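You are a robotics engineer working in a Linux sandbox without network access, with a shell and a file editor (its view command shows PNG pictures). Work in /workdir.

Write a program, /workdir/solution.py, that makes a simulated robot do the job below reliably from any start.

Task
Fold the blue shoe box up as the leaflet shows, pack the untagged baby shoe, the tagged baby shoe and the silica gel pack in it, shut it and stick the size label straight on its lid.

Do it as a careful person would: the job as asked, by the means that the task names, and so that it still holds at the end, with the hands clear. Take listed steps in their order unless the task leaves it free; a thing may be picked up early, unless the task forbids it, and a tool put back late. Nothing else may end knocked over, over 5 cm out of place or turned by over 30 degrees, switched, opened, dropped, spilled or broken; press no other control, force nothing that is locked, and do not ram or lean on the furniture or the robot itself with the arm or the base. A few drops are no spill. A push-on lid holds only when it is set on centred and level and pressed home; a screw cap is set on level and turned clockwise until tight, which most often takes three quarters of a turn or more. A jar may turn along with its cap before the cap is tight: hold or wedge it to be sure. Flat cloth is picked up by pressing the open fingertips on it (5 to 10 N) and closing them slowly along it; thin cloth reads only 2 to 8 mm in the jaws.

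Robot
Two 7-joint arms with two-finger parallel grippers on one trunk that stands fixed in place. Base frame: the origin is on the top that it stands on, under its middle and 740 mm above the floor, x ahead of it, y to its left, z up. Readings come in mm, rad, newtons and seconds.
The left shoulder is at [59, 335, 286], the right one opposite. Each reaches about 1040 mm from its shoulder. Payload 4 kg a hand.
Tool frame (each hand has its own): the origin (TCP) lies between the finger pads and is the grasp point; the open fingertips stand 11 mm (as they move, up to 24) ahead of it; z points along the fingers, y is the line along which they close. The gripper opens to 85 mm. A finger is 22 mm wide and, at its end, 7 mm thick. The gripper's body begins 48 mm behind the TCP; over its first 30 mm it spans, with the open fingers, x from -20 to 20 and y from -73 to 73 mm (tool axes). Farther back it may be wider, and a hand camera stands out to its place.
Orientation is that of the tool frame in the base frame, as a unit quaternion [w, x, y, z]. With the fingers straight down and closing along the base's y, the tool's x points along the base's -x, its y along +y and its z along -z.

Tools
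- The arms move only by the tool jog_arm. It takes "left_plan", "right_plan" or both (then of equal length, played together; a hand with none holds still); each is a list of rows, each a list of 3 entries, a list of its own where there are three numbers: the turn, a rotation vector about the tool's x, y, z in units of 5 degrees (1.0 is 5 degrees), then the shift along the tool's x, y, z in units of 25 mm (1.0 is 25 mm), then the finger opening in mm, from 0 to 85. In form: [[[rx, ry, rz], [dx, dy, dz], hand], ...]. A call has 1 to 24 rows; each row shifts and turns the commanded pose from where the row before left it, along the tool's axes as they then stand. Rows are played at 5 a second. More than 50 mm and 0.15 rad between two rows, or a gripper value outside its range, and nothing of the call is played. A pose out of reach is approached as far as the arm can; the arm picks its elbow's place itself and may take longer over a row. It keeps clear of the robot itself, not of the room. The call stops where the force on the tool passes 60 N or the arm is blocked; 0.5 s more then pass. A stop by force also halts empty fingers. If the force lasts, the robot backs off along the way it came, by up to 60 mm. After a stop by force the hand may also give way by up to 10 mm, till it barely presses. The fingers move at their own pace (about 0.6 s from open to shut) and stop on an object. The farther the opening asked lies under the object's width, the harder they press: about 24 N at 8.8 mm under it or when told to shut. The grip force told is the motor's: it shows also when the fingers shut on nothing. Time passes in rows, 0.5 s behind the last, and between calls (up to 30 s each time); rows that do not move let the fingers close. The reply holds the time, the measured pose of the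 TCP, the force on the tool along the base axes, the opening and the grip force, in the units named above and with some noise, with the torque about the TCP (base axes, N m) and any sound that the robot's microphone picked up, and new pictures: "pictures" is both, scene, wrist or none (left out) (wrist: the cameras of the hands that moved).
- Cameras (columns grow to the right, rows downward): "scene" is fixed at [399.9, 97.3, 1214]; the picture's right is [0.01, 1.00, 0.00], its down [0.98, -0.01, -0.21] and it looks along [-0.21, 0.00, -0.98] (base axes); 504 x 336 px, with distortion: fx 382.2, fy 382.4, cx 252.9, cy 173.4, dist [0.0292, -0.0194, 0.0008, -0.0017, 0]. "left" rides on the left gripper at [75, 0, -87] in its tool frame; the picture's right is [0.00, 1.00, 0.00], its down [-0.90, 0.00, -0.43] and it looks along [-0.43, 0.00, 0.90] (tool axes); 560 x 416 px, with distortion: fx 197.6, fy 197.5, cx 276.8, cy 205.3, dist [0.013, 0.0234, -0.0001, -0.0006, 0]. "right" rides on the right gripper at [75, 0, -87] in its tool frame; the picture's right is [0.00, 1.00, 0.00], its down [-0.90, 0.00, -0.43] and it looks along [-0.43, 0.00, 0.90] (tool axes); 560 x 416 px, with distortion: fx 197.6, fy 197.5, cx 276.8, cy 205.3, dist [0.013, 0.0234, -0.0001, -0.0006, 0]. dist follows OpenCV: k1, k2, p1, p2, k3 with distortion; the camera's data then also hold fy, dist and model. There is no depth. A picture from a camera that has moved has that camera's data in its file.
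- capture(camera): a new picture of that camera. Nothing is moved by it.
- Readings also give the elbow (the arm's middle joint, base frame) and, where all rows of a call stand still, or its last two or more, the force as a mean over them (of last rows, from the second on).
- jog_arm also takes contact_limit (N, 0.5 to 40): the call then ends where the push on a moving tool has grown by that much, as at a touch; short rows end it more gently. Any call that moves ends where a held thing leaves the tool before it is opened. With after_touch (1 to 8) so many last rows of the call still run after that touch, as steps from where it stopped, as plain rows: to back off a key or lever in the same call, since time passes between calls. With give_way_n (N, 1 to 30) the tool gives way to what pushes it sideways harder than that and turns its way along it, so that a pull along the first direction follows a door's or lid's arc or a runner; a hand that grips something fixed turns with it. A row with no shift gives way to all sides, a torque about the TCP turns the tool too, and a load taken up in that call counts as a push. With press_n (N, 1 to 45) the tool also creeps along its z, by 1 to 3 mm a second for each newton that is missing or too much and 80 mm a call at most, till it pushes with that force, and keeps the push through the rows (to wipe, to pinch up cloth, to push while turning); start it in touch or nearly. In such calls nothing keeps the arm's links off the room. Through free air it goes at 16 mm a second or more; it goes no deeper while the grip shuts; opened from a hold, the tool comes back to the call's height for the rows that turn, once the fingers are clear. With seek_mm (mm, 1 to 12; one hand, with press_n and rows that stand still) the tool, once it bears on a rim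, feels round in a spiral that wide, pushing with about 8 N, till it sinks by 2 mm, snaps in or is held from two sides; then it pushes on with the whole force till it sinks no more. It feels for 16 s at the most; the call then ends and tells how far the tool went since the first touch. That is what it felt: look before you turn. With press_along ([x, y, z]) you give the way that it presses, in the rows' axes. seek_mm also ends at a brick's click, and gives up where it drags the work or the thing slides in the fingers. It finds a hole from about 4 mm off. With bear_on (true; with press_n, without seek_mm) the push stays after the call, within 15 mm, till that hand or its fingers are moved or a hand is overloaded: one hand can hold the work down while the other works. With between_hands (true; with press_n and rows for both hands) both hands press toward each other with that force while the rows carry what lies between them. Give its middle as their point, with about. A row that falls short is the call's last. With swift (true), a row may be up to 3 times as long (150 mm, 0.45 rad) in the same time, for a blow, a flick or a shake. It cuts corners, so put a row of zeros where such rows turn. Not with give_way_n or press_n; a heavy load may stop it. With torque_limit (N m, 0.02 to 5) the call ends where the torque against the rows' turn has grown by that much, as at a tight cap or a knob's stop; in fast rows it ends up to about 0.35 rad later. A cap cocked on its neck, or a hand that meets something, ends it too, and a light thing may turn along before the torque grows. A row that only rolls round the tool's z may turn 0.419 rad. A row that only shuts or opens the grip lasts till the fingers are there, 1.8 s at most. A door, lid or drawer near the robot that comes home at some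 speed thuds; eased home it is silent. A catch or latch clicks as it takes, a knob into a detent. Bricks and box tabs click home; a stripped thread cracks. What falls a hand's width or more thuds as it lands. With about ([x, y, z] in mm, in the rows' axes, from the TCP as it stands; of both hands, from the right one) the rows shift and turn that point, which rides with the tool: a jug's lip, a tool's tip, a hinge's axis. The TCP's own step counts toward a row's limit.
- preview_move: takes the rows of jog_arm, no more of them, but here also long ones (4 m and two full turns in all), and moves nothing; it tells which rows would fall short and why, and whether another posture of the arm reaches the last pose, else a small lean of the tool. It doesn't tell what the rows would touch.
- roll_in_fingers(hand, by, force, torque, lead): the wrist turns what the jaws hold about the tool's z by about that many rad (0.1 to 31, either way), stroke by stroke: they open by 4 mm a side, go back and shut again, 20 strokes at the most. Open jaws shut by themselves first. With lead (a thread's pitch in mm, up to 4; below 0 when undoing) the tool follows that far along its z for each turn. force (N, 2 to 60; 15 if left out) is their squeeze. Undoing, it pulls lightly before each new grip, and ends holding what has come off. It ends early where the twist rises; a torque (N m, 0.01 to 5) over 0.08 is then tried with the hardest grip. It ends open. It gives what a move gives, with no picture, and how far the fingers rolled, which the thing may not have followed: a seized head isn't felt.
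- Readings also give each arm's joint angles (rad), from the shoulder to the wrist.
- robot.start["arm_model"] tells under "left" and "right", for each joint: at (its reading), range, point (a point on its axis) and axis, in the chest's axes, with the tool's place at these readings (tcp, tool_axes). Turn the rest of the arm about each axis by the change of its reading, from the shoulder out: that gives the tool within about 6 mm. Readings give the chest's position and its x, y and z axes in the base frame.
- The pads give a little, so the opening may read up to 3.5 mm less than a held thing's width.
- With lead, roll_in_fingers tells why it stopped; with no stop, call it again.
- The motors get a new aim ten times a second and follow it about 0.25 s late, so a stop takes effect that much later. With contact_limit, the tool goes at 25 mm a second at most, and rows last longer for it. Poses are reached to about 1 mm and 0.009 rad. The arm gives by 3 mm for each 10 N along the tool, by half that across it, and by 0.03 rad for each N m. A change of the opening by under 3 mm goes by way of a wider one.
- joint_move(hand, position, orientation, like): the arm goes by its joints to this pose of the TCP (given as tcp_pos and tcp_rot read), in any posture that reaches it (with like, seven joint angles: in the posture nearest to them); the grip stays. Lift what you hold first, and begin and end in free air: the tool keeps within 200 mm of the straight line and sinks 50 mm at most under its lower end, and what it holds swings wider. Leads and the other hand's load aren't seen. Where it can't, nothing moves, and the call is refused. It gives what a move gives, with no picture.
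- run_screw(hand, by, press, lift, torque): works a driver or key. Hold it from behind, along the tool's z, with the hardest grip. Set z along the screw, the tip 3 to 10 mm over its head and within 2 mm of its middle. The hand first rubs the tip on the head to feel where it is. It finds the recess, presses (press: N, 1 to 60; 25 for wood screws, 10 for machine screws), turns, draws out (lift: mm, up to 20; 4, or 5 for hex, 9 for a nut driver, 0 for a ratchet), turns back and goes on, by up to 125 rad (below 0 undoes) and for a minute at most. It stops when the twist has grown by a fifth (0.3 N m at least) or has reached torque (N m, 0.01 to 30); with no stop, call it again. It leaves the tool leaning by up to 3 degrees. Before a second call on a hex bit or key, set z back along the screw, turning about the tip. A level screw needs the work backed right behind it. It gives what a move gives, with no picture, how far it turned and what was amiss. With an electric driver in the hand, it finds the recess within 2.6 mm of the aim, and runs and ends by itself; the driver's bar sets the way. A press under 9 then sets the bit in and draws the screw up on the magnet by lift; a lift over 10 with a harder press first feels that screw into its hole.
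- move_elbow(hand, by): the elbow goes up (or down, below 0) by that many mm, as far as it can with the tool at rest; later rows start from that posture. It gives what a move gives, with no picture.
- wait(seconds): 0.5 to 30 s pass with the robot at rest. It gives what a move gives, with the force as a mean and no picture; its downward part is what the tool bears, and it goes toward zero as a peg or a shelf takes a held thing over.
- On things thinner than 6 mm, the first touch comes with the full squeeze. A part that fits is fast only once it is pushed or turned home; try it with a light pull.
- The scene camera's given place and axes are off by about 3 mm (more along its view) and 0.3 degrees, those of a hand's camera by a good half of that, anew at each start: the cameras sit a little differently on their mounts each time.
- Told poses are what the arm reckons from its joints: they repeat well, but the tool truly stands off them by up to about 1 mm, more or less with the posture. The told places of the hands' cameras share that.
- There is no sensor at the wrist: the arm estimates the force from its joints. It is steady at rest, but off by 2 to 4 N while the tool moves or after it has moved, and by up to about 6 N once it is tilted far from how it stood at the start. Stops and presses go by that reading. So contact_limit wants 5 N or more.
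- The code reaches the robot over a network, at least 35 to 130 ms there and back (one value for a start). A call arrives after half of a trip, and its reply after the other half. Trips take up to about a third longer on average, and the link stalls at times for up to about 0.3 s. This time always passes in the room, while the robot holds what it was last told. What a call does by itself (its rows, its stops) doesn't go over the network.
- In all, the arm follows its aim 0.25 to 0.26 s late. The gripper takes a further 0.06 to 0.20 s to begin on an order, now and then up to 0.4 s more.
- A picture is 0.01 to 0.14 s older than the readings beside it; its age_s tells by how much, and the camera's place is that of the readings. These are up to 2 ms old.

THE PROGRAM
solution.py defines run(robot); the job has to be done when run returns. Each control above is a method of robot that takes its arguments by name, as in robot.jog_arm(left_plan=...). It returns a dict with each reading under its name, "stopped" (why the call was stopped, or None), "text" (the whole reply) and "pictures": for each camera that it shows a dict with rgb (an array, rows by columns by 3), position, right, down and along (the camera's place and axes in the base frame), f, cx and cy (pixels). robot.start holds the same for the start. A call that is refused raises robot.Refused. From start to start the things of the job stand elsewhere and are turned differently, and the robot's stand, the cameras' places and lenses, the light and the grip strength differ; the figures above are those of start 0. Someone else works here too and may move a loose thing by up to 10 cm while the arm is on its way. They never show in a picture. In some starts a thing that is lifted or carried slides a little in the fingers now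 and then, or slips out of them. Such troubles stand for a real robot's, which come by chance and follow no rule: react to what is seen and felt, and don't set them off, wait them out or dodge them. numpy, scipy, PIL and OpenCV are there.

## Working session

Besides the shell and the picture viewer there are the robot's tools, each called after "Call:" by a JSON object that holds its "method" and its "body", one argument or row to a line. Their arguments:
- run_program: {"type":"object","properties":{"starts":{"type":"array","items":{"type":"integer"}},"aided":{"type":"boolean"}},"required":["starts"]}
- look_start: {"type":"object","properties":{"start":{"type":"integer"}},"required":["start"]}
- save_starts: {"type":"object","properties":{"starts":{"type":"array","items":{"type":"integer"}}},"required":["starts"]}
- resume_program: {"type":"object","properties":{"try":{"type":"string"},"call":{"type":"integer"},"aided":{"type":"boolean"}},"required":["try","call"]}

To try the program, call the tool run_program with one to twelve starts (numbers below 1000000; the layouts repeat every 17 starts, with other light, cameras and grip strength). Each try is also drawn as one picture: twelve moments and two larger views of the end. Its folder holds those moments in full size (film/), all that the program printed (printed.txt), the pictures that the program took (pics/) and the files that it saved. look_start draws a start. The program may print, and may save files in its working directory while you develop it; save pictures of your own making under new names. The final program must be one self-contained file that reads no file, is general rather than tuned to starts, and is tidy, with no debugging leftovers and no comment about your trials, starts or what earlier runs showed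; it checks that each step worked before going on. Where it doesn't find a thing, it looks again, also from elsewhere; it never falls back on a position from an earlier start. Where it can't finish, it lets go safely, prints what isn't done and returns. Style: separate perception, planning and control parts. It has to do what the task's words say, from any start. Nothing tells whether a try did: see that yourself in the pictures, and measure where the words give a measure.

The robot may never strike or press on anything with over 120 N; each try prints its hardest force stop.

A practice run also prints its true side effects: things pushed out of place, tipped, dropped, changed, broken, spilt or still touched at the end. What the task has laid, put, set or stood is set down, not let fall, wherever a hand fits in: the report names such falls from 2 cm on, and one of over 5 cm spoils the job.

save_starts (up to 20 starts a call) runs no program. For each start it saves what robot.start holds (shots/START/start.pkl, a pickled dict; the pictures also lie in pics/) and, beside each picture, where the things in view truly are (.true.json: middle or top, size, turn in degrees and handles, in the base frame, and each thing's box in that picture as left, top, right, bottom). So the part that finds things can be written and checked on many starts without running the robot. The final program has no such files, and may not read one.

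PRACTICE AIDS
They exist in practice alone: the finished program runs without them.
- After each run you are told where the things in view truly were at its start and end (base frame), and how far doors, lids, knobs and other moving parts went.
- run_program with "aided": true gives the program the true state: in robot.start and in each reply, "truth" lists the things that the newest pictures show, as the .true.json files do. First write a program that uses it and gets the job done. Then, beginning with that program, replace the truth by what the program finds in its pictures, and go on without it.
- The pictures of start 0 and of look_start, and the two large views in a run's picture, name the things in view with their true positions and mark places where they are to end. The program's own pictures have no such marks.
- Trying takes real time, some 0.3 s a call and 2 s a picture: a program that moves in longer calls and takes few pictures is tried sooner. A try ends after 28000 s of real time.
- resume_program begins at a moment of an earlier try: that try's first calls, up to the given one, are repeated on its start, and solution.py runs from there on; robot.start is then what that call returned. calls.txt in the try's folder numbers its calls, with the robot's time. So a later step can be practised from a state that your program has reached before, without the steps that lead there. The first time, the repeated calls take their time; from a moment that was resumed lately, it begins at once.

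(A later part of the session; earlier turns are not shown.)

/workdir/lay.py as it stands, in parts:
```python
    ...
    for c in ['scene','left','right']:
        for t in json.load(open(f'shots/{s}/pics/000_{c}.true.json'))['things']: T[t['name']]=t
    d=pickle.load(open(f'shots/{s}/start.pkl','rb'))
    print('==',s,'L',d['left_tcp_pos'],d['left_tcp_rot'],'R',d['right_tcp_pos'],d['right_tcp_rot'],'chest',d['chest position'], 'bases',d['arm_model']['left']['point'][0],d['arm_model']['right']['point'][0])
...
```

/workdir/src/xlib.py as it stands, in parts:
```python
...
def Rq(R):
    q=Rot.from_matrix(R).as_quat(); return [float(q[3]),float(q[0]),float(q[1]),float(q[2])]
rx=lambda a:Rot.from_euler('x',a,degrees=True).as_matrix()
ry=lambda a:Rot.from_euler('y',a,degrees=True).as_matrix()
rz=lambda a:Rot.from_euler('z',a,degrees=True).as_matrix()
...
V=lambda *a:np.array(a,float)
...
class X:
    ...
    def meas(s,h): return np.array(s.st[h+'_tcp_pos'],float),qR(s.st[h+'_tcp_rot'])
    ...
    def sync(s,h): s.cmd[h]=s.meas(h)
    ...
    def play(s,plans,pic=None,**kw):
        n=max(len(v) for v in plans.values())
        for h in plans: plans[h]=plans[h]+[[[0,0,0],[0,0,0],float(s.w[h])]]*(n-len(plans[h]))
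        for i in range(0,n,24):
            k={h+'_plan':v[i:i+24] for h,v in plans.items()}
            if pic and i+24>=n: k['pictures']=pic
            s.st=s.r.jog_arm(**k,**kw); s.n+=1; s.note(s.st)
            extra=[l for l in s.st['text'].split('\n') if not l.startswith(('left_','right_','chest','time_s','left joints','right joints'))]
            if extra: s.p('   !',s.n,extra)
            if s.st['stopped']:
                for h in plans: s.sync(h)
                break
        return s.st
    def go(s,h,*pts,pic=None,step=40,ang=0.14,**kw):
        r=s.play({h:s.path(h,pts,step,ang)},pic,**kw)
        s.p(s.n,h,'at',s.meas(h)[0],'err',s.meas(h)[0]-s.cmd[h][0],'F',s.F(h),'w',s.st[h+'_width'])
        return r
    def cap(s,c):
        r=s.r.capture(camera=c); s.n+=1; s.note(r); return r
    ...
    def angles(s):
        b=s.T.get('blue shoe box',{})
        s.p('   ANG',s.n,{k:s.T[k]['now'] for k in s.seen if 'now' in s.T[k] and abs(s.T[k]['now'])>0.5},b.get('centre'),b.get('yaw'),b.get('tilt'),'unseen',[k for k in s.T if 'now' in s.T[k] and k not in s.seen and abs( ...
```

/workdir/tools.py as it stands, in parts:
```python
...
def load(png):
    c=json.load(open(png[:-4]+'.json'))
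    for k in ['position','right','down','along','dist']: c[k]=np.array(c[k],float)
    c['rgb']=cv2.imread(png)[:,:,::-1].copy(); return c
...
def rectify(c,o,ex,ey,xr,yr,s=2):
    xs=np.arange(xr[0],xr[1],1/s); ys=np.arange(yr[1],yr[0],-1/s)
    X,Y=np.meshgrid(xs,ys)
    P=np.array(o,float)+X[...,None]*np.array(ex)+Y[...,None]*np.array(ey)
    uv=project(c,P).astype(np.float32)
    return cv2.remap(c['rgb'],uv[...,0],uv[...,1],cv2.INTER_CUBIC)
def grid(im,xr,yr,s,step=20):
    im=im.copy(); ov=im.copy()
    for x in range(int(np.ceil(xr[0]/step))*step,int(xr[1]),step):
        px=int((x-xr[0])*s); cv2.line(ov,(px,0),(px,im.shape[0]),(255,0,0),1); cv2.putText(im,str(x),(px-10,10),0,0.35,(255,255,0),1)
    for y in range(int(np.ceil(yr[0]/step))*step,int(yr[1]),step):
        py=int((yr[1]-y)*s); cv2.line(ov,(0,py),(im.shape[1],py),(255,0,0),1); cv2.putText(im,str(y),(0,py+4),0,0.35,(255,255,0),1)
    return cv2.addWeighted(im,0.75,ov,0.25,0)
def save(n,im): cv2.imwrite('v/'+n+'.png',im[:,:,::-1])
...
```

```bash
cd /workdir; cat > src/x3.py <<'E'
def run(robot):
    x=X(robot)
    x.cap('scene')
    c,B=V(308,92,0),rz(85.6)
    W=lambda u,v,w:c+B@V(u,v,w)
    def pose(tip,R,w=0,off=V(0,0,24.1)): return (W(*tip)-R@off,R,w)
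    Rf=B@ry(15)@rz(-90)@D
    def arc(phi,r,u=50,t=0): 
        a=np.radians(phi); return V(u,-66.5-r*np.cos(a)-t*np.sin(a),1.5+r*np.sin(a)-t*np.cos(a))
    off=V(11,0,24.1)
    def fold(top,hold=0,n=1):
        pts=[pose(arc(p,62,50,1.5),Rf,0,off) for p in list(np.arange(65,top-2,10))+[top]]
        back=[pose(arc(top-25,62),Rf,0,off),pose(arc(80,62),Rf,0,off),pose((50,-125,55),Rf,0,off)]
        for i in range(n-1): x.go('left',*pts,*back)
        x.go('left',*pts,pic='wrist'); x.angles()
        if hold: robot.wait(seconds=hold)
        x.go('left',*back,pic='wrist'); x.angles()
    fold(135,20); fold(135,0,4); fold(143); fold(160)
E
cat src/xlib.py src/x3.py > solution.py
```

```text
(no output)
```

Call:
{"method": "resume_program", "body": {
  "try": "007_start12",
  "call": 15,
  "aided": true
}}

```text
start 12: the program ran to its end; ended at 76 s after 13 calls; force stops 0; side effects: shoebox is still touched; picture: runs/008_start12/film.png
truly, at the start (base frame, mm): blue shoe box middle [308.0, 91.0, 2.0], turned 86.0 degrees; untagged baby shoe middle [233.0, -392.0, 31.0], turned -143.0 degrees; blue shoe box inside top [304.0, 91.0, 3.0], turned 86.0 degrees; tagged baby shoe middle [299.0, -250.0, 31.0], turned 113.0 degrees; silica gel pack middle [119.0, -111.0, 13.0], turned 140.0 degrees; size label middle [301.0, 424.0, 75.0], turned 99.0 degrees; shoe strap middle [293.0, -252.0, 46.0], turned to -0.0 degrees (shut 0.0, open 110.0); baby shoe tag middle [275.0, -260.0, 52.0], turned to -0.0 degrees (shut -10.0, open 30.0); blue shoe box right front ear middle [421.0, 218.0, 2.0], turned to -0.0 degrees (shut 90.0, open 0.0); blue shoe box left front ear middle [400.0, -52.0, 2.0], turned to 0.0 degrees (shut 90.0, open 0.0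); blue shoe box right outer wall middle [320.0, 237.0, 2.0], turned to 0.0 degrees (shut 90.0, open 0.0); blue shoe box left inner wall middle [291.0, -135.0, 2.0], turned to 0.0 degrees (shut 90.0, open 0.0); blue shoe box front wall middle [412.0, 83.0, 2.0], turned to 0.0 degrees (shut 90.0, open 0.0); blue shoe box left wall top middle [294.0, -95.0, 2.0], turned to 0.0 degrees (shut 90.0, open 0.0); blue shoe box right wall top middle [323.0, 277.0, 2.0], turned to -0.0 degrees (shut 90.0, open 0.0); blue shoe box left outer wall middle [297.0, -54.0, 2.0], turned to 0.0 degrees (shut 90.0, open 0.0)
truly, at the end (base frame, mm): blue shoe box middle [307.0, 92.0, 2.0], turned 86.0 degrees; untagged baby shoe middle [233.0, -392.0, 31.0], turned -143.0 degrees; blue shoe box inside top [303.0, 92.0, 3.0], turned 86.0 degrees; tagged baby shoe middle [299.0, -250.0, 31.0], turned 113.0 degrees; silica gel pack middle [119.0, -111.0, 13.0], turned 140.0 degrees; size label middle [301.0, 425.0, 75.0], turned 99.0 degrees; blue shoe box left outer wall middle [297.0, -54.0, 2.0], turned to 0.0 degrees (shut 90.0, open 0.0); blue shoe box front wall middle [379.0, 87.0, 39.0], turned to 82.7 degrees (shut 90.0, open 0.0); blue shoe box left back ear middle [196.0, -36.0, 2.0], turned to 0.0 degrees (shut 90.0, open 0.0); blue shoe box right front ear middle [394.0, 220.0, 37.0], turned to -12.7 degrees (shut 90.0, open 0.0); blue shoe box back wall middle [204.0, 99.0, 2.0], turned to 0.0 degrees (shut 90.0, open 0.0); blue shoe box left wall top middle [294.0, -95.0, 2.0], turned to -0.0 degrees (shut 90.0, open 0.0); blue shoe box left front ear middle [376.0, -48.0, 37.0], turned to -12.7 degrees (shut 90.0, open 0.0); blue shoe box left inner wall middle [292.0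, -135.0, 2.0], turned to -0.0 degrees (shut 90.0, open 0.0); blue shoe box right outer wall middle [318.0, 237.0, 2.0], turned to 0.0 degrees (shut 90.0, open 0.0); blue shoe box left lid wing middle [92.0, -19.0, 2.0], turned to 0.0 degrees (shut 90.0, open 0.0)
truly, parts that move: shoe strap turns from 0 (shut) to 110 (open) degrees: -0 at the start, -0 to -0 on the way, -0 at the end; baby shoe tag turns from -10 (shut) to 30 (open) degrees: -0 at the start, -0 to -0 on the way, -0 at the end; blue shoe box right front ear turns from 90 (shut) to 0 (open) degrees: -0 at the start, -27.2 to -0 on the way, -12.7 at the end; blue shoe box left front ear turns from 90 (shut) to 0 (open) degrees: 0 at the start, -27.2 to 0 on the way, -12.7 at the end; blue shoe box right outer wall turns from 90 (shut) to 0 (open) degrees: 0 at the start, 0 to 0 on the way, 0 at the end; blue shoe box left inner wall turns from 90 (shut) to 0 (open) degrees: 0 at the start, 0 to 0 on the way, -0 at the end; blue shoe box front wall turns from 90 (shut) to 0 (open) degrees: 0 at the start, 0 to 147.9 on the way, 82.7 at the end; blue shoe box left wall top turns from 90 (shut) to 0 (open) degrees: 0 at the start, 0 to 0 on the way, -0 at the end
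```

```bash
cd /workdir; cat $(ls -d runs/* | tail -1)/log.txt
```

```text
2 left at [347.5 144.9  70.8] err [ 0.6 -0.5  1.1] F [3.7 0.2 1.3] w 0.0
   ANG 2 {'front wall': 133.7} [308.0, 92.0, 2.0] 86.0 0 unseen []
3 left at [447.1 137.1  78.5] err [-0.8 -0.5  0.2] F [ 0.3  0.5 -1. ] w 0.0
   ANG 3 {'front wall': 79.6} [307.0, 92.0, 2.0] 86.0 0 unseen []
4 left at [448.1 137.2  78.4] err [ 0.2 -0.4  0.1] F [-0.5  1.2 -0.6] w 0.0
5 left at [447.4 137.1  78.4] err [-0.5 -0.5  0.1] F [ 0.1  0.8 -0.5] w 0.0
6 left at [448.2 137.2  78.6] err [ 0.3 -0.4  0.3] F [-0.1  0.2 -0.9] w 0.0
7 left at [348.  144.5  70.4] err [ 1.1 -0.9  0.7] F [ 1.2 -0.5  0.1] w 0.0
   ANG 7 {'front wall': 133.6} [308.0, 92.0, 2.0] 86.0 0 unseen []
8 left at [448.5 136.8  78.5] err [ 0.6 -0.8  0.2] F [ 0.3 -0.7 -0.3] w 0.0
   ANG 8 {'front wall': 79.6} [308.0, 92.0, 2.0] 86.0 0 unseen []
9 left at [344.5 144.2  66.5] err [ 3.4 -1.7  3.2] F [4.3 1.  4.9] w 0.0
   ANG 9 {'front wall': 138.3, 'right front ear': -5.6, 'left front ear': -5.6} [307.0, 92.0, 2.0] 86.0 0 unseen []
10 left at [448.7 137.   78.3] err [ 0.8 -0.6  0. ] F [-0.6  0.6 -2.1] w 0.0
   ANG 10 {'front wall': 80.3, 'right front ear': -0.6, 'left front ear': -0.6} [307.0, 92.0, 2.0] 86.0 0 unseen []
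11 left at [338.8 144.6  57.5] err [ 6.8 -2.  10.1] F [ 7.2  2.1 22.4] w 0.0
   ANG 11 {'front wall': 147.9, 'right front ear': -27.2, 'left front ear': -27.2} [307.0, 92.0, 2.0] 86.0 0 unseen []
12 left at [448.8 136.7  78.6] err [ 0.9 -0.9  0.3] F [-1.1 -0.2 -1.3] w 0.0
   ANG 12 {'front wall': 82.8, 'right front ear': -12.7, 'left front ear': -12.7} [307.0, 92.0, 2.0] 86.0 0 unseen []
```

```bash
cd /workdir; stat -c '%y %n' runs/* runs/*/solution.py src/* | sort | cut -c12-19,36-; cat runs/008_start12/calls.txt | head -40 | tr '\n' ';'
```

```text
12:36:32 runs/002_start14
12:37:02 src/x0.py
12:37:31 runs/003_start14/solution.py
12:38:03 runs/003_start14
12:38:53 src/x1.py
12:39:24 runs/004_start14/solution.py
12:39:47 runs/004_start14
12:42:01 src/xlib.py
12:42:01 src/x2.py
12:42:33 runs/005_start12/solution.py
12:43:55 runs/005_start12
12:45:57 runs/006_start12/solution.py
12:49:15 runs/006_start12
12:50:29 runs/007_start12/solution.py
12:53:56 runs/007_start12
12:56:51 src/x3.py
12:57:14 runs/008_start12/solution.py
13:01:19 runs/008_start12
1 0.0 s capture;2 2.7 s jog_arm;3 4.1 s jog_arm;4 5.2 s jog_arm;5 7.6 s jog_arm;6 10.5 s jog_arm;7 11.8 s jog_arm;8 14.9 s jog_arm;9 16.3 s jog_arm;10 19.4 s jog_arm;11 20.8 s jog_arm;12 24.1 s jog_arm;13 25.5 s jog_arm;14 29.3 s jog_arm;15 30.6 s jog_arm;16 30.7 s capture;17 33.0 s jog_arm;18 53.6 s wait;19 54.9 s jog_arm;20 57.9 s jog_arm;21 60.8 s jog_arm;22 63.8 s jog_arm;23 65.9 s jog_arm;24 67.3 s jog_arm;25 69.6 s jog_arm;26 71.2 s jog_arm;27 73.9 s jog_arm;28 75.5 s jog_arm;
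```

View /workdir/runs/008_start12/film.png

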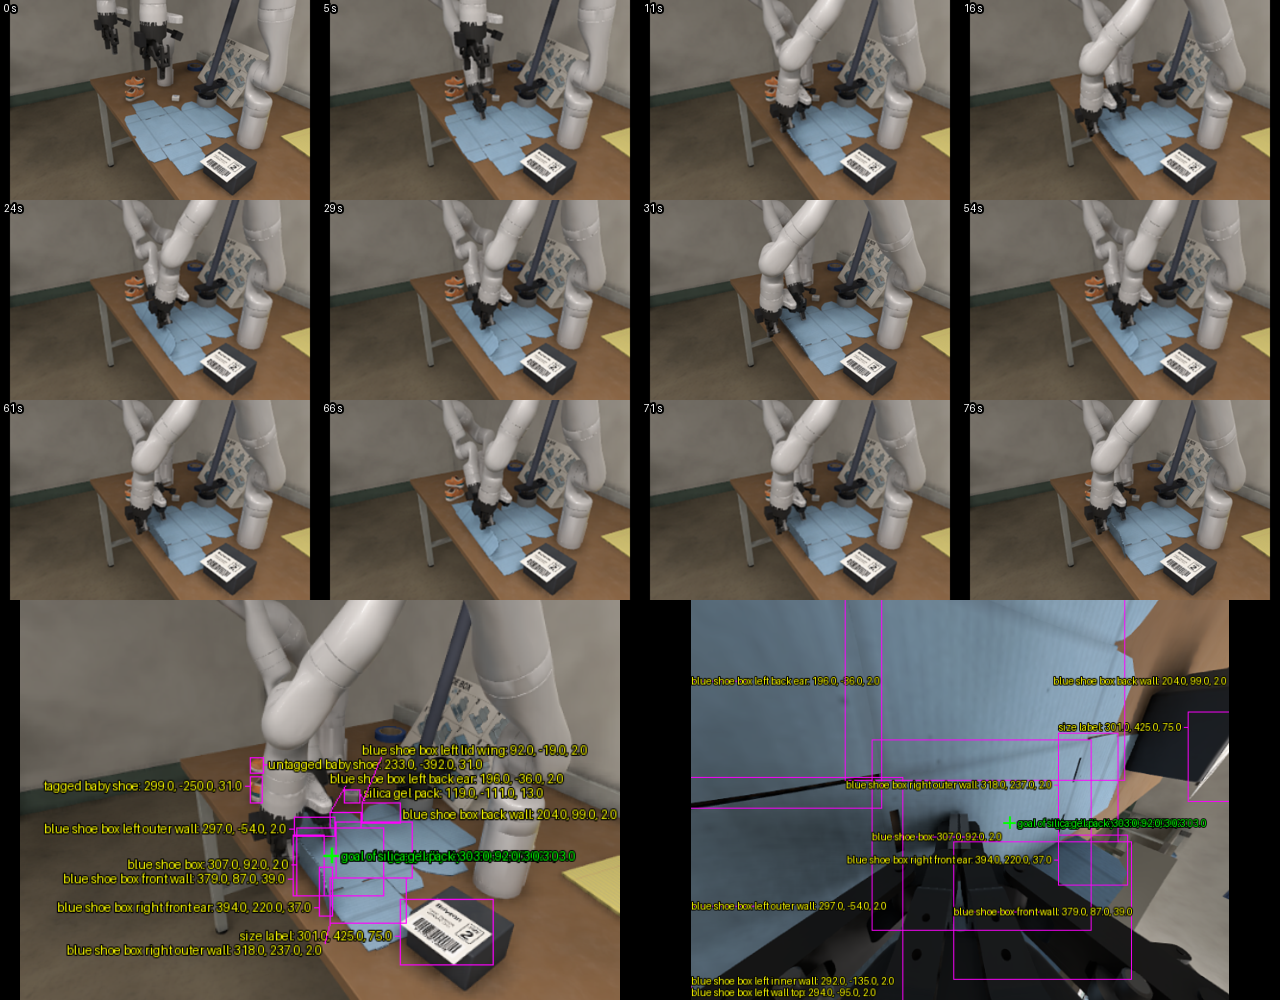

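```bash
cd /workdir; python3 - <<'E'
from tools import *
ims=[]
for s in range(17):
    d=pickle.load(open(f'shots/{s}/start.pkl','rb'))
    T={}
    for c in ['scene','left','right']:
        for t in json.load(open(f'shots/{s}/pics/000_{c}.true.json'))['things']: T[t['name']]=t
    b=T['blue shoe box']; a=np.radians(b['yaw']); ex=np.array([np.cos(a),np.sin(a),0]); ey=np.array([-np.sin(a),np.cos(a),0]); o=np.array(b['centre'])
    xr=(-560,520);yr=(-220,560);k=0.37
    im=rectify(d['pictures']['scene'],o,ex,ey,xr,yr,k)
    P=lambda p:(int(((np.array([p[0],p[1],0])-o)@ex-xr[0])*k),int((yr[1]-(np.array([p[0],p[1],0])-o)@ey)*k))
    half=[(0,-141),(105,-141),(168,-135),(168,-68),(264,-62),(264,62),(168,68),(168,135),(100,143),(164,200),(164,243),(97,268),(93,330),(80,341),(0,341)]
    pl=half+[(-x,y) for x,y in half[::-1]]
    cv2.polylines(im,[np.array([P(o+x*ex+y*ey) for x,y in pl])],True,(0,0,255),1)
    for p,col in [((60,330),(255,0,0)),((60,-330),(0,255,0)),((0,0),(255,255,0))]: cv2.circle(im,P(p),int(46*k),col,2)
    for n,t in T.items():
        if 'size' in t and 'centre' in t and n!='blue shoe box':
            aa=np.radians(t['yaw']); e1=np.array([np.cos(aa),np.sin(aa),0])*t['size'][0]/2; e2=np.array([-np.sin(aa),np.cos(aa),0])*t['size'][1]/2; cc=np.array(t['centre'])
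            cv2.polylines(im,[np.array([P(cc+i*e1+j*e2) for i,j in[(1,1),(1,-1),(-1,-1),(-1,1)]])],True,(255,0,255),1)
    cv2.putText(im,str(s),(5,20),0,0.7,(255,255,255),2); ims.append(im)
ims+= [ims[0]*0]*3
save('a',np.vstack([np.hstack(ims[i*4:i*4+4]) for i in range(5)]))
E
```

```text
(no output)
```

View /workdir/v/a.png

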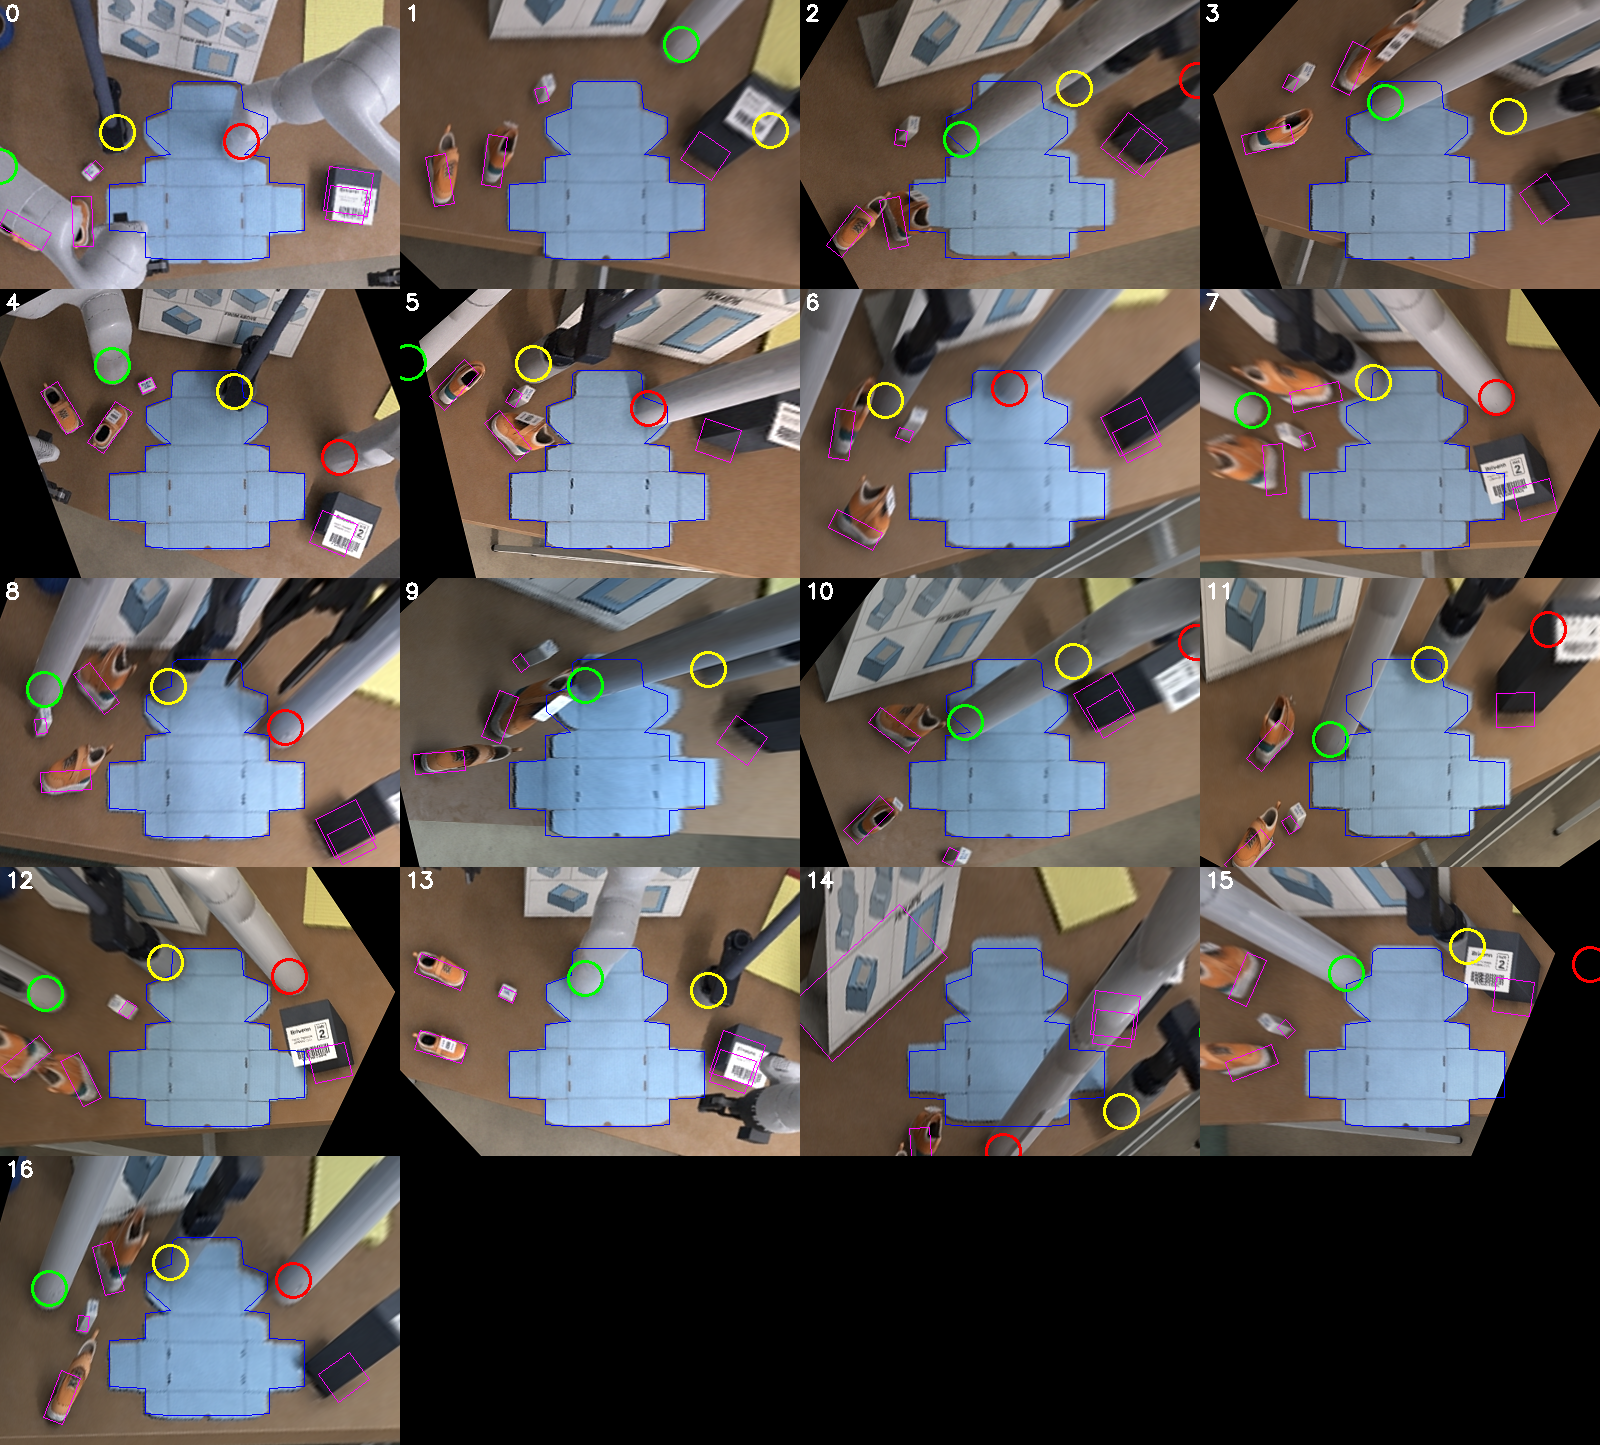

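```bash
cd /workdir; python3 - <<'E'
from tools import *
ims=[]
for s,ex in [(3,[1,0,0]),(6,[1,0,0]),(7,[1,0,0]),(16,[1,0,0]),(16,[0,1,0]),(8,[0,1,0]),(0,[0,1,0])]:
    d=pickle.load(open(f'shots/{s}/start.pkl','rb')); c=d['pictures']['scene']; print(s,c['position'])
    xr=(-200,100) if ex[0] else (-110,110);yr=(-40,700)
    ims.append(grid(rectify(c,[0,0,0],ex,[0,0,1],xr,yr,0.9),xr,yr,0.9,50))
save('a',np.hstack(ims))
E
```

```text
3 [  753.2 -1009.3   352.5]
6 [ 859.5 -907.1  476.6]
7 [713.2 825.9 531.6]
16 [1190.5 -819.3  476.8]
16 [1190.5 -819.3  476.8]
8 [1285.2 -649.7  611.5]
0 [ 399.9   97.3 1214. ]
```

View /workdir/v/a.png

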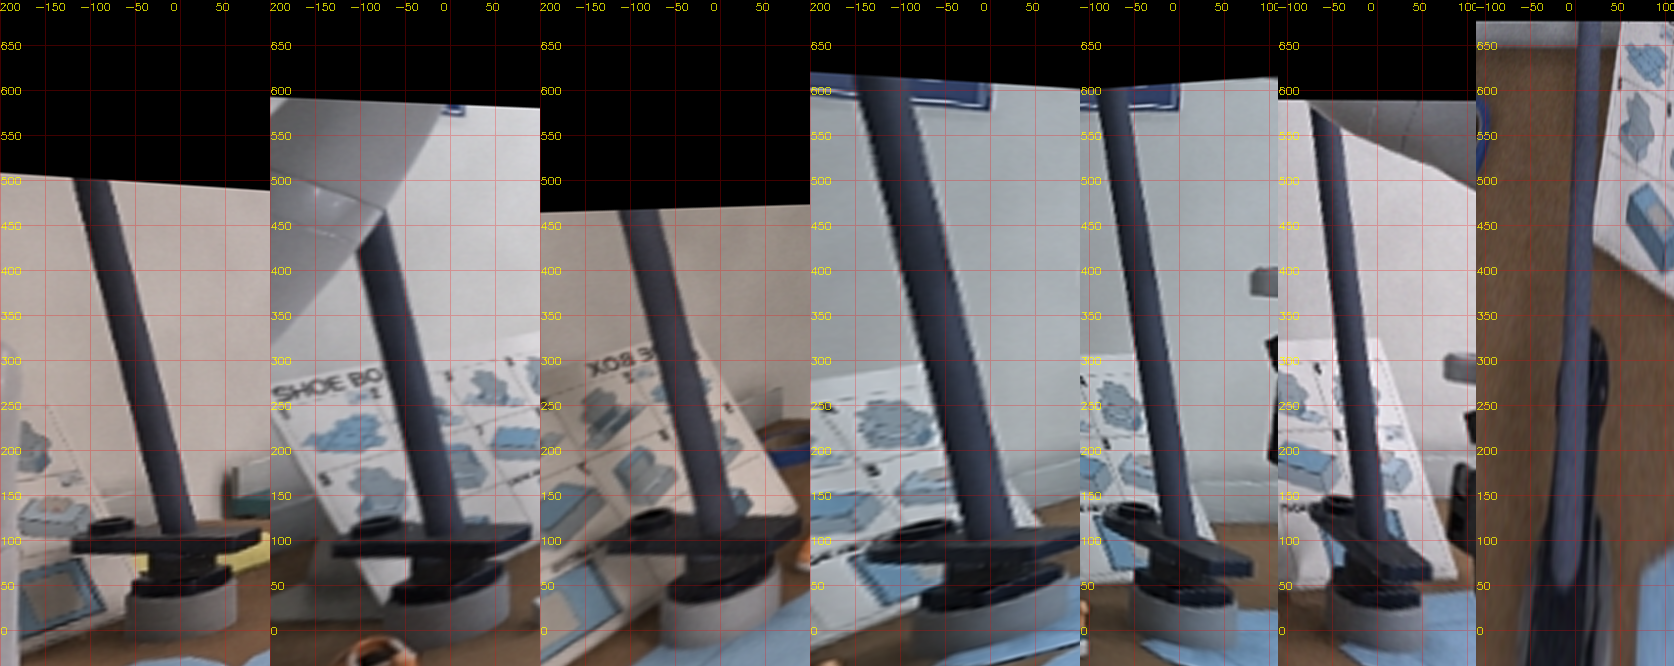

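```bash
cd /workdir; cat > src/x4.py <<'E'
import pickle
def run(robot):
    x=X(robot); rec=[]
    def keep(tag,r):
        rec.append((tag,{k:v for k,v in r.items() if k!='pictures'})); pickle.dump(rec,open('rec.pkl','wb'))
    keep('start',robot.start)
    def go(h,*pts,**kw):
        x.go(h,*pts,**kw); keep((h,[(p[0],p[1]) for p in pts]),x.st); x.p('    q',np.array(x.st[h+'_joint angles']).round(2).tolist(),'t',x.st['time_s'])
    def jm(h,p,R,like=None):
        try:
            kw={} if like is None else dict(like=like)
            x.st=robot.joint_move(hand=h,position=list(map(float,p)),orientation=Rq(R),**kw); x.sync(h); keep(('jm',h),x.st)
            x.p('JM',x.meas(h)[0]-p,np.array(x.st[h+'_joint angles']).round(2).tolist(),'t',x.st['time_s'],[l for l in x.st['text'].split('\n') if not l.startswith(('left_','right_','chest','time_s'))])
        except robot.Refused as e: x.p('refused',e)
    def pv(h,p,R):
        p0,R0=x.cmd[h]; rv=Rot.from_matrix(R0.T@R).as_rotvec()
        t=time.time(); r=robot.preview_move(**{h+'_plan':[[list(map(float,rv/np.radians(5))),list(map(float,R0.T@(V(*p)-p0)/25)),x.w[h]]]})
        x.p('PV',p,r['text'],[k for k in r if k not in('text',)],round(time.time()-t,2))
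    if robot.start['left_tcp_pos'][1]>250:   # start 7
        go('right',([400,-80,130],rz(180)@D,0))
        jm('left',V(400,150,130),rz(180)@D)
        go('left',([400,150,130],rz(180)@D,0))
        pv('left',[400,-80,130],rz(180)@D)
        go('left',([400,150,130],rz(90)@D,0))
        go('right',([400,-80,130],rz(-90)@D,0))
        go('left',([400,150,130],rz(180)@D,0),([400,150,130],rz(270)@D,0),ang=0.4)
        pv('left',[400,-80,130],rz(270)@D)
        go('right',([400,-80,130],rz(180)@D,0),([400,-80,130],rz(90)@D,0),ang=0.4)
        pv('left',[400,-80,130],rz(270)@D)
        pv('right',[60,330,130],rz(90)@D)
        pv('right',[0,0,130],rz(90)@D)
        pv('left',[0,0,130],rz(270)@D)
        pv('left',[60,330,130],rz(270)@D)
        pv('left',[400,150,-100],rz(270)@D)
    else:
        go('right',([400,-200,130],D,0))
        go('right',([400,-200,130],rx(30)@D,0))
        go('right',([400,-200,130],ry(-35)@D,0))
        go('right',([250,-200,130],ry(20)@D,0))
        go('right',([400,-200,130],D,0))
        jm('right',V(400,-200,130),D,[0.,0.5,0.8,1.8,0,0.8,-2.0])
        go('right',([400,-200,130],D,0,5))
        go('right',([400,-150,130],D,0),([400,-200,130],D,0))
        jm('right',V(300,-300,150),rz(170)@D,[0.,0.5,0.,1.8,0,0.8,0.])
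        go('right',([500,-100,250],rz(120)@D,0),step=140,ang=0.42,swift=True)
        go('right',([300,-300,150],rz(170)@D,0),step=140,ang=0.42,swift=True)
E
cat src/xlib.py src/x4.py > solution.py
```

```text
(no output)
```

Call:
{"method": "run_program", "body": {
  "starts": [7,12]
}}

```text
start 7: the program ran to its end; ended at 23 s after 15 calls; force stops 0; side effects: none; picture: runs/009_start7/film.png
truly, at the start (base frame, mm): blue shoe box middle [313.0, 76.0, 2.0], turned 87.0 degrees; untagged baby shoe middle [32.0, -156.0, 31.0], turned 10.0 degrees; blue shoe box inside top [309.0, 76.0, 3.0], turned 87.0 degrees; tagged baby shoe middle [222.0, -278.0, 31.0], turned 92.0 degrees; silica gel pack middle [152.0, -185.0, 13.0], turned 16.0 degrees; size label middle [341.0, 421.0, 75.0], turned 102.0 degrees; blue shoe box left front ear middle [409.0, -64.0, 2.0], turned to -0.0 degrees (shut 90.0, open 0.0); blue shoe box left inner wall middle [302.0, -151.0, 2.0], turned to 0.0 degrees (shut 90.0, open 0.0); blue shoe box left wall top middle [304.0, -111.0, 2.0], turned to 0.0 degrees (shut 90.0, open 0.0); blue shoe box left outer wall middle [306.0, -70.0, 2.0], turned to -0.0 degrees (shut 90.0, open 0.0); shoe strap middle [215.0, -278.0, 46.0], turned to -0.0 degrees (shut 0.0, open 110.0); blue shoe box right front ear middle [421.0, 206.0, 2.0], turned to -0.0 degrees (shut 90.0, open 0.0); blue shoe box front wall middle [416.0, 71.0, 2.0], turned to 0.0 degrees (shut 90.0, open 0.0); blue shoe box left back ear middle [204.0, -54.0, 2.0], turned to 0.0 degrees (shut 90.0, open 0.0); blue shoe box right wall top middle [321.0, 263.0, 2.0], turned to 0.0 degrees (shut 90.0, open 0.0); blue shoe box right inner wall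 middle [323.0, 303.0, 2.0], turned to 0.0 degrees (shut 90.0, open 0.0)
truly, at the end (base frame, mm): blue shoe box middle [313.0, 76.0, 2.0], turned 87.0 degrees; untagged baby shoe middle [32.0, -156.0, 31.0], turned 10.0 degrees; blue shoe box inside top [309.0, 76.0, 3.0], turned 87.0 degrees; tagged baby shoe middle [222.0, -278.0, 31.0], turned 92.0 degrees; silica gel pack middle [152.0, -185.0, 13.0], turned 16.0 degrees; size label middle [341.0, 421.0, 75.0], turned 102.0 degrees; blue shoe box right front ear middle [421.0, 206.0, 2.0], turned to -0.0 degrees (shut 90.0, open 0.0); blue shoe box front wall middle [416.0, 71.0, 2.0], turned to 0.0 degrees (shut 90.0, open 0.0); blue shoe box right outer wall middle [319.0, 222.0, 2.0], turned to -0.0 degrees (shut 90.0, open 0.0); blue shoe box right wall top middle [321.0, 263.0, 2.0], turned to 0.0 degrees (shut 90.0, open 0.0); blue shoe box left front ear middle [409.0, -64.0, 2.0], turned to -0.0 degrees (shut 90.0, open 0.0); blue shoe box right inner wall middle [323.0, 303.0, 2.0], turned to 0.0 degrees (shut 90.0, open 0.0); blue shoe box left wall top middle [304.0, -111.0, 2.0], turned to 0.0 degrees (shut 90.0, open 0.0); blue shoe box left inner wall middle [302.0, -151.0, 2.0], turned to 0.0 degrees (shut 90.0, open 0.0); blue shoe box left outer wall middle [306.0, -70.0, 2.0], turned to -0.0 degrees (shut 90.0, open 0.0); blue shoe box right back ear middle [216.0, 216.0, 2.0], turned to 0.0 degrees (shut 90.0, open 0.0)
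truly, parts that move: blue shoe box left front ear turns from 90 (shut) to 0 (open) degrees: -0 at the start, -0 to -0 on the way, -0 at the end; blue shoe box left inner wall turns from 90 (shut) to 0 (open) degrees: 0 at the start, 0 to 0 on the way, 0 at the end; blue shoe box left wall top turns from 90 (shut) to 0 (open) degrees: 0 at the start, 0 to 0 on the way, 0 at the end; blue shoe box left outer wall turns from 90 (shut) to 0 (open) degrees: -0 at the start, -0 to -0 on the way, -0 at the end; shoe strap turns from 0 (shut) to 110 (open) degrees: -0 at the start, -0 to -0 on the way, -0 at the end; blue shoe box right front ear turns from 90 (shut) to 0 (open) degrees: -0 at the start, -0 to -0 on the way, -0 at the end; blue shoe box front wall turns from 90 (shut) to 0 (open) degrees: 0 at the start, 0 to 0 on the way, 0 at the end; blue shoe box left back ear turns from 90 (shut) to 0 (open) degrees: 0 at the start, 0 to 0 on the way, 0 at the end

start 12: the program ran to its end; ended at 38 s after 11 calls; force stops 0; side effects: none; picture: runs/009_start12/film.png
truly, at the start (base frame, mm): blue shoe box middle [308.0, 91.0, 2.0], turned 86.0 degrees; untagged baby shoe middle [233.0, -392.0, 31.0], turned -143.0 degrees; blue shoe box inside top [304.0, 91.0, 3.0], turned 86.0 degrees; tagged baby shoe middle [299.0, -250.0, 31.0], turned 113.0 degrees; silica gel pack middle [119.0, -111.0, 13.0], turned 140.0 degrees; size label middle [301.0, 424.0, 75.0], turned 99.0 degrees; shoe strap middle [293.0, -252.0, 46.0], turned to -0.0 degrees (shut 0.0, open 110.0); baby shoe tag middle [275.0, -260.0, 52.0], turned to -0.0 degrees (shut -10.0, open 30.0); blue shoe box right front ear middle [421.0, 218.0, 2.0], turned to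 -0.0 degrees (shut 90.0, open 0.0); blue shoe box left front ear middle [400.0, -52.0, 2.0], turned to 0.0 degrees (shut 90.0, open 0.0); blue shoe box right outer wall middle [320.0, 237.0, 2.0], turned to 0.0 degrees (shut 90.0, open 0.0); blue shoe box left inner wall middle [291.0, -135.0, 2.0], turned to 0.0 degrees (shut 90.0, open 0.0); blue shoe box front wall middle [412.0, 83.0, 2.0], turned to 0.0 degrees (shut 90.0, open 0.0); blue shoe box left wall top middle [294.0, -95.0, 2.0], turned to 0.0 degrees (shut 90.0, open 0.0); blue shoe box right wall top middle [323.0, 277.0, 2.0], turned to -0.0 degrees (shut 90.0, open 0.0); blue shoe box left outer wall middle [297.0, -54.0, 2.0], turned to 0.0 degrees (shut 90.0, open 0.0)
truly, at the end (base frame, mm): blue shoe box middle [308.0, 91.0, 2.0], turned 86.0 degrees; untagged baby shoe middle [233.0, -392.0, 31.0], turned -143.0 degrees; blue shoe box inside top [304.0, 91.0, 3.0], turned 86.0 degrees; tagged baby shoe middle [360.0, -324.0, 31.0], turned 107.0 degrees; silica gel pack middle [119.0, -111.0, 13.0], turned 140.0 degrees; size label middle [301.0, 424.0, 75.0], turned 99.0 degrees; baby shoe tag middle [335.0, -332.0, 52.0], turned to 0.0 degrees (shut -10.0, open 30.0); shoe strap middle [354.0, -326.0, 46.0], turned to -0.0 degrees (shut 0.0, open 110.0); shoe strap middle [238.0, -398.0, 46.0], turned to -0.0 degrees (shut 0.0, open 110.0); blue shoe box left inner wall middle [291.0, -135.0, 2.0], turned to 0.0 degrees (shut 90.0, open 0.0); blue shoe box left wall top middle [294.0, -95.0, 2.0], turned to 0.0 degrees (shut 90.0, open 0.0); blue shoe box left outer wall middle [297.0, -54.0, 2.0], turned to 0.0 degrees (shut 90.0, open 0.0); blue shoe box left front ear middle [400.0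, -52.0, 2.0], turned to 0.0 degrees (shut 90.0, open 0.0); blue shoe box right front ear middle [421.0, 218.0, 2.0], turned to -0.0 degrees (shut 90.0, open 0.0); blue shoe box left back ear middle [195.0, -36.0, 2.0], turned to 0.0 degrees (shut 90.0, open 0.0); blue shoe box right outer wall middle [320.0, 237.0, 2.0], turned to 0.0 degrees (shut 90.0, open 0.0)
truly, parts that move: shoe strap turns from 0 (shut) to 110 (open) degrees: -0 at the start, -0 to -0 on the way, -0 at the end; baby shoe tag turns from -10 (shut) to 30 (open) degrees: -0 at the start, -0 to -0 on the way, 0 at the end; blue shoe box right front ear turns from 90 (shut) to 0 (open) degrees: -0 at the start, -0 to -0 on the way, -0 at the end; blue shoe box left front ear turns from 90 (shut) to 0 (open) degrees: 0 at the start, 0 to 0 on the way, 0 at the end; blue shoe box right outer wall turns from 90 (shut) to 0 (open) degrees: 0 at the start, 0 to 0 on the way, 0 at the end; blue shoe box left inner wall turns from 90 (shut) to 0 (open) degrees: 0 at the start, 0 to 0 on the way, 0 at the end; blue shoe box front wall turns from 90 (shut) to 0 (open) degrees: 0 at the start, 0 to 0 on the way, 0 at the end; blue shoe box left wall top turns from 90 (shut) to 0 (open) degrees: 0 at the start, 0 to 0 on the way, 0 at the end
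```

```bash
cd /workdir; for d in $(ls -d runs/* | tail -2); do stat -c '%y %n' $d $d/solution.py $d/log.txt| cut -c12-19,36-; cat $d/log.txt; done
```

```text
13:17:30 runs/009_start12
13:16:29 runs/009_start12/solution.py
13:17:21 runs/009_start12/log.txt
1 right at [ 399.2 -199.7  130.1] err [-0.8  0.3  0.1] F [-0.6 -0.3  0. ] w 0.0
    q [-0.13, 0.47, -0.67, 2.03, 0.41, 0.77, 2.36] t 1.7
2 right at [ 399.7 -200.4  130.5] err [-0.3 -0.4  0.5] F [ 0.5 -1.2  0.3] w 0.0
    q [-0.82, 0.75, -1.11, 2.13, 0.27, 0.56, 2.79] t 3.0
3 right at [ 401.  -199.1  130.8] err [1.  0.9 0.8] F [ 1.2 -0.2  0.5] w 0.0
    q [-0.3, 0.89, -1.5, 2.53, 1.71, 1.32, 0.83] t 7.2
4 right at [ 251.3 -200.2  134.8] err [ 1.3 -0.2  4.8] F [0.3 0.5 0.7] w 0.0
    q [-0.48, 1.15, -1.66, 2.14, 0.78, 1.38, 1.57] t 9.1
5 right at [ 401.1 -199.4  130.5] err [1.1 0.6 0.5] F [-0.2 -0.2  1. ] w 0.0
    q [-0.48, 1.11, -1.62, 1.98, 1.1, 1.42, 1.67] t 10.5
JM [ 0.3  0.  -0.1] [1.19, 0.65, 1.22, 2.06, -0.74, 0.98, -2.7] t 23.7 []
6 right at [ 399.5 -199.8  130. ] err [-0.5  0.2  0. ] F [ 0.5 -0.4  1.1] w 0.0
    q [1.2, 0.64, 1.23, 2.08, -0.75, 0.96, -2.7] t 25.3
7 right at [ 399.3 -200.3  130.2] err [-0.7 -0.3  0.2] F [-0.9 -0.6  0.8] w 0.0
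    q [1.19, 0.63, 1.22, 2.08, -0.75, 0.96, -2.7] t 26.6
JM [-0.1  0.7 -0.4] [-0.31, 0.13, -0.47, 2.35, 0.1, 0.68, -0.42] t 33.9 []
8 right at [ 499.7 -101.7  251.3] err [-0.3 -1.7  1.3] F [ 0.2 -0.7  0.3] w 0.0
    q [0.65, 0.49, 0.28, 1.41, -0.14, 1.26, -1.4] t 36.4
9 right at [ 299.4 -301.4  150.6] err [-0.6 -1.4  0.6] F [0.8 1.2 0.1] w 0.0
    q [-0.27, 0.12, -0.41, 2.35, 0.06, 0.68, -0.35] t 38.2
13:17:18 runs/009_start7
13:16:29 runs/009_start7/solution.py
13:17:09 runs/009_start7/log.txt
   ! 1 ['right hand out of reach, approached as far as the arm can: row 13 (row 13: joint 6, 7 at its end (1 is at the shoulder); short by 3.0 mm and 0.07 rad)']
1 right at [ 411.4 -120.8  189. ] err [ 11.4 -40.8  59. ] F [-0.1  0.7  1.2] w 0.0
    q [-0.11, 1.44, -2.1, 1.79, 1.3, 2.05, 3.06] t 3.5
JM [0.  0.1 0.2] [1.26, 0.65, 1.16, 2.0, -0.72, 0.98, 0.27] t 11.1 []
2 left at [400.2 150.3 130. ] err [0.2 0.3 0. ] F [-0.3 -0.3  1.6] w 0.0
    q [1.25, 0.65, 1.16, 2.0, -0.73, 0.98, 0.26] t 12.3
PV [400, -80, 130] left hand would fall short: row 1 (row 1: the arm would meet the other arm; short by 45.0 mm and 0.0 rad; no clear posture reaches the last pose from here; it does with the tool turned by [-0.192, -0.192, 0.0] rad about the base axes) ['stopped', 'left hand would fall short', 'pictures'] 0.52
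3 left at [400.4 149.9 130.4] err [ 0.4 -0.1  0.4] F [0.  0.8 0.5] w 0.0
    q [1.01, 0.48, 0.72, 2.0, -0.44, 0.82, 1.53] t 15.4
   ! 4 ['right hand out of reach, approached as far as the arm can: row 1 (row 1: joint 6, 7 at its end (1 is at the shoulder); short by 1.0 mm and 0.122 rad)']
4 right at [ 410.1 -121.   188.8] err [ 10.1 -41.   58.8] F [-0.4  0.9  0.8] w 0.0
    q [-0.11, 1.43, -2.1, 1.79, 1.29, 2.05, 3.06] t 16.2
5 left at [400.2 149.6 130.2] err [ 0.2 -0.4  0.2] F [-2.  -0.5  1.6] w 0.0
    q [1.36, 1.15, 1.75, 2.01, -1.12, 1.54, -0.9] t 19.5
PV [400, -80, 130] left hand would fall short: row 1 (row 1: the arm would meet the other arm; short by 46.0 mm and 0.0 rad; no clear posture reaches the last pose from here; it does with the tool turned by [-0.192, -0.192, 0.0] rad about the base axes) ['stopped', 'left hand would fall short', 'pictures'] 0.53
6 right at [ 410.2 -120.5  188.8] err [ 10.2 -40.5  58.8] F [-0.4  1.3 -0.1] w 0.0
    q [0.53, 0.37, -0.01, 1.82, 0.0, 0.96, 1.17] t 22.4
PV [400, -80, 130] left hand would fall short: row 1 (row 1: the arm would meet the other arm; short by 72.0 mm and 0.0 rad; no clear posture reaches the last pose from here; it does with the tool turned by [0.0, 0.524, 0.0] rad about the base axes) ['stopped', 'left hand would fall short', 'pictures'] 0.99
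PV [60, 330, 130] right hand would fall short: row 1 (row 1: joint 4 at its end (1 is at the shoulder); short by 62.0 mm and 0.0 rad; no clear posture reaches the last pose from here; it does with the tool turned by [0.07, -0.524, 0.0] rad about the base axes) ['stopped', 'right hand would fall short', 'pictures'] 0.89
PV [0, 0, 130] right hand would fall short: row 1 (row 1: joint 4 at its end (1 is at the shoulder); short by 78.0 mm and 0.0 rad; no clear posture reaches the last pose from here; it does with the tool turned by [0.07, -0.524, 0.0] rad about the base axes) ['stopped', 'right hand would fall short', 'pictures'] 0.82
PV [0, 0, 130] left hand would fall short: row 1 (row 1: the arm would meet the robot's body; short by 59.0 mm and 0.0 rad; no clear posture reaches the last pose from here) ['stopped', 'left hand would fall short', 'pictures'] 0.65
PV [60, 330, 130] left hand would fall short: row 1 (row 1: joint 4 at its end (1 is at the shoulder); short by 200.0 mm and 0.0 rad; no clear posture reaches the last pose from here) ['stopped', 'left hand would fall short', 'pictures'] 0.54
PV [400, 150, -100] every row is in reach ['stopped', 'every row is in reach', 'pictures'] 0.29
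```

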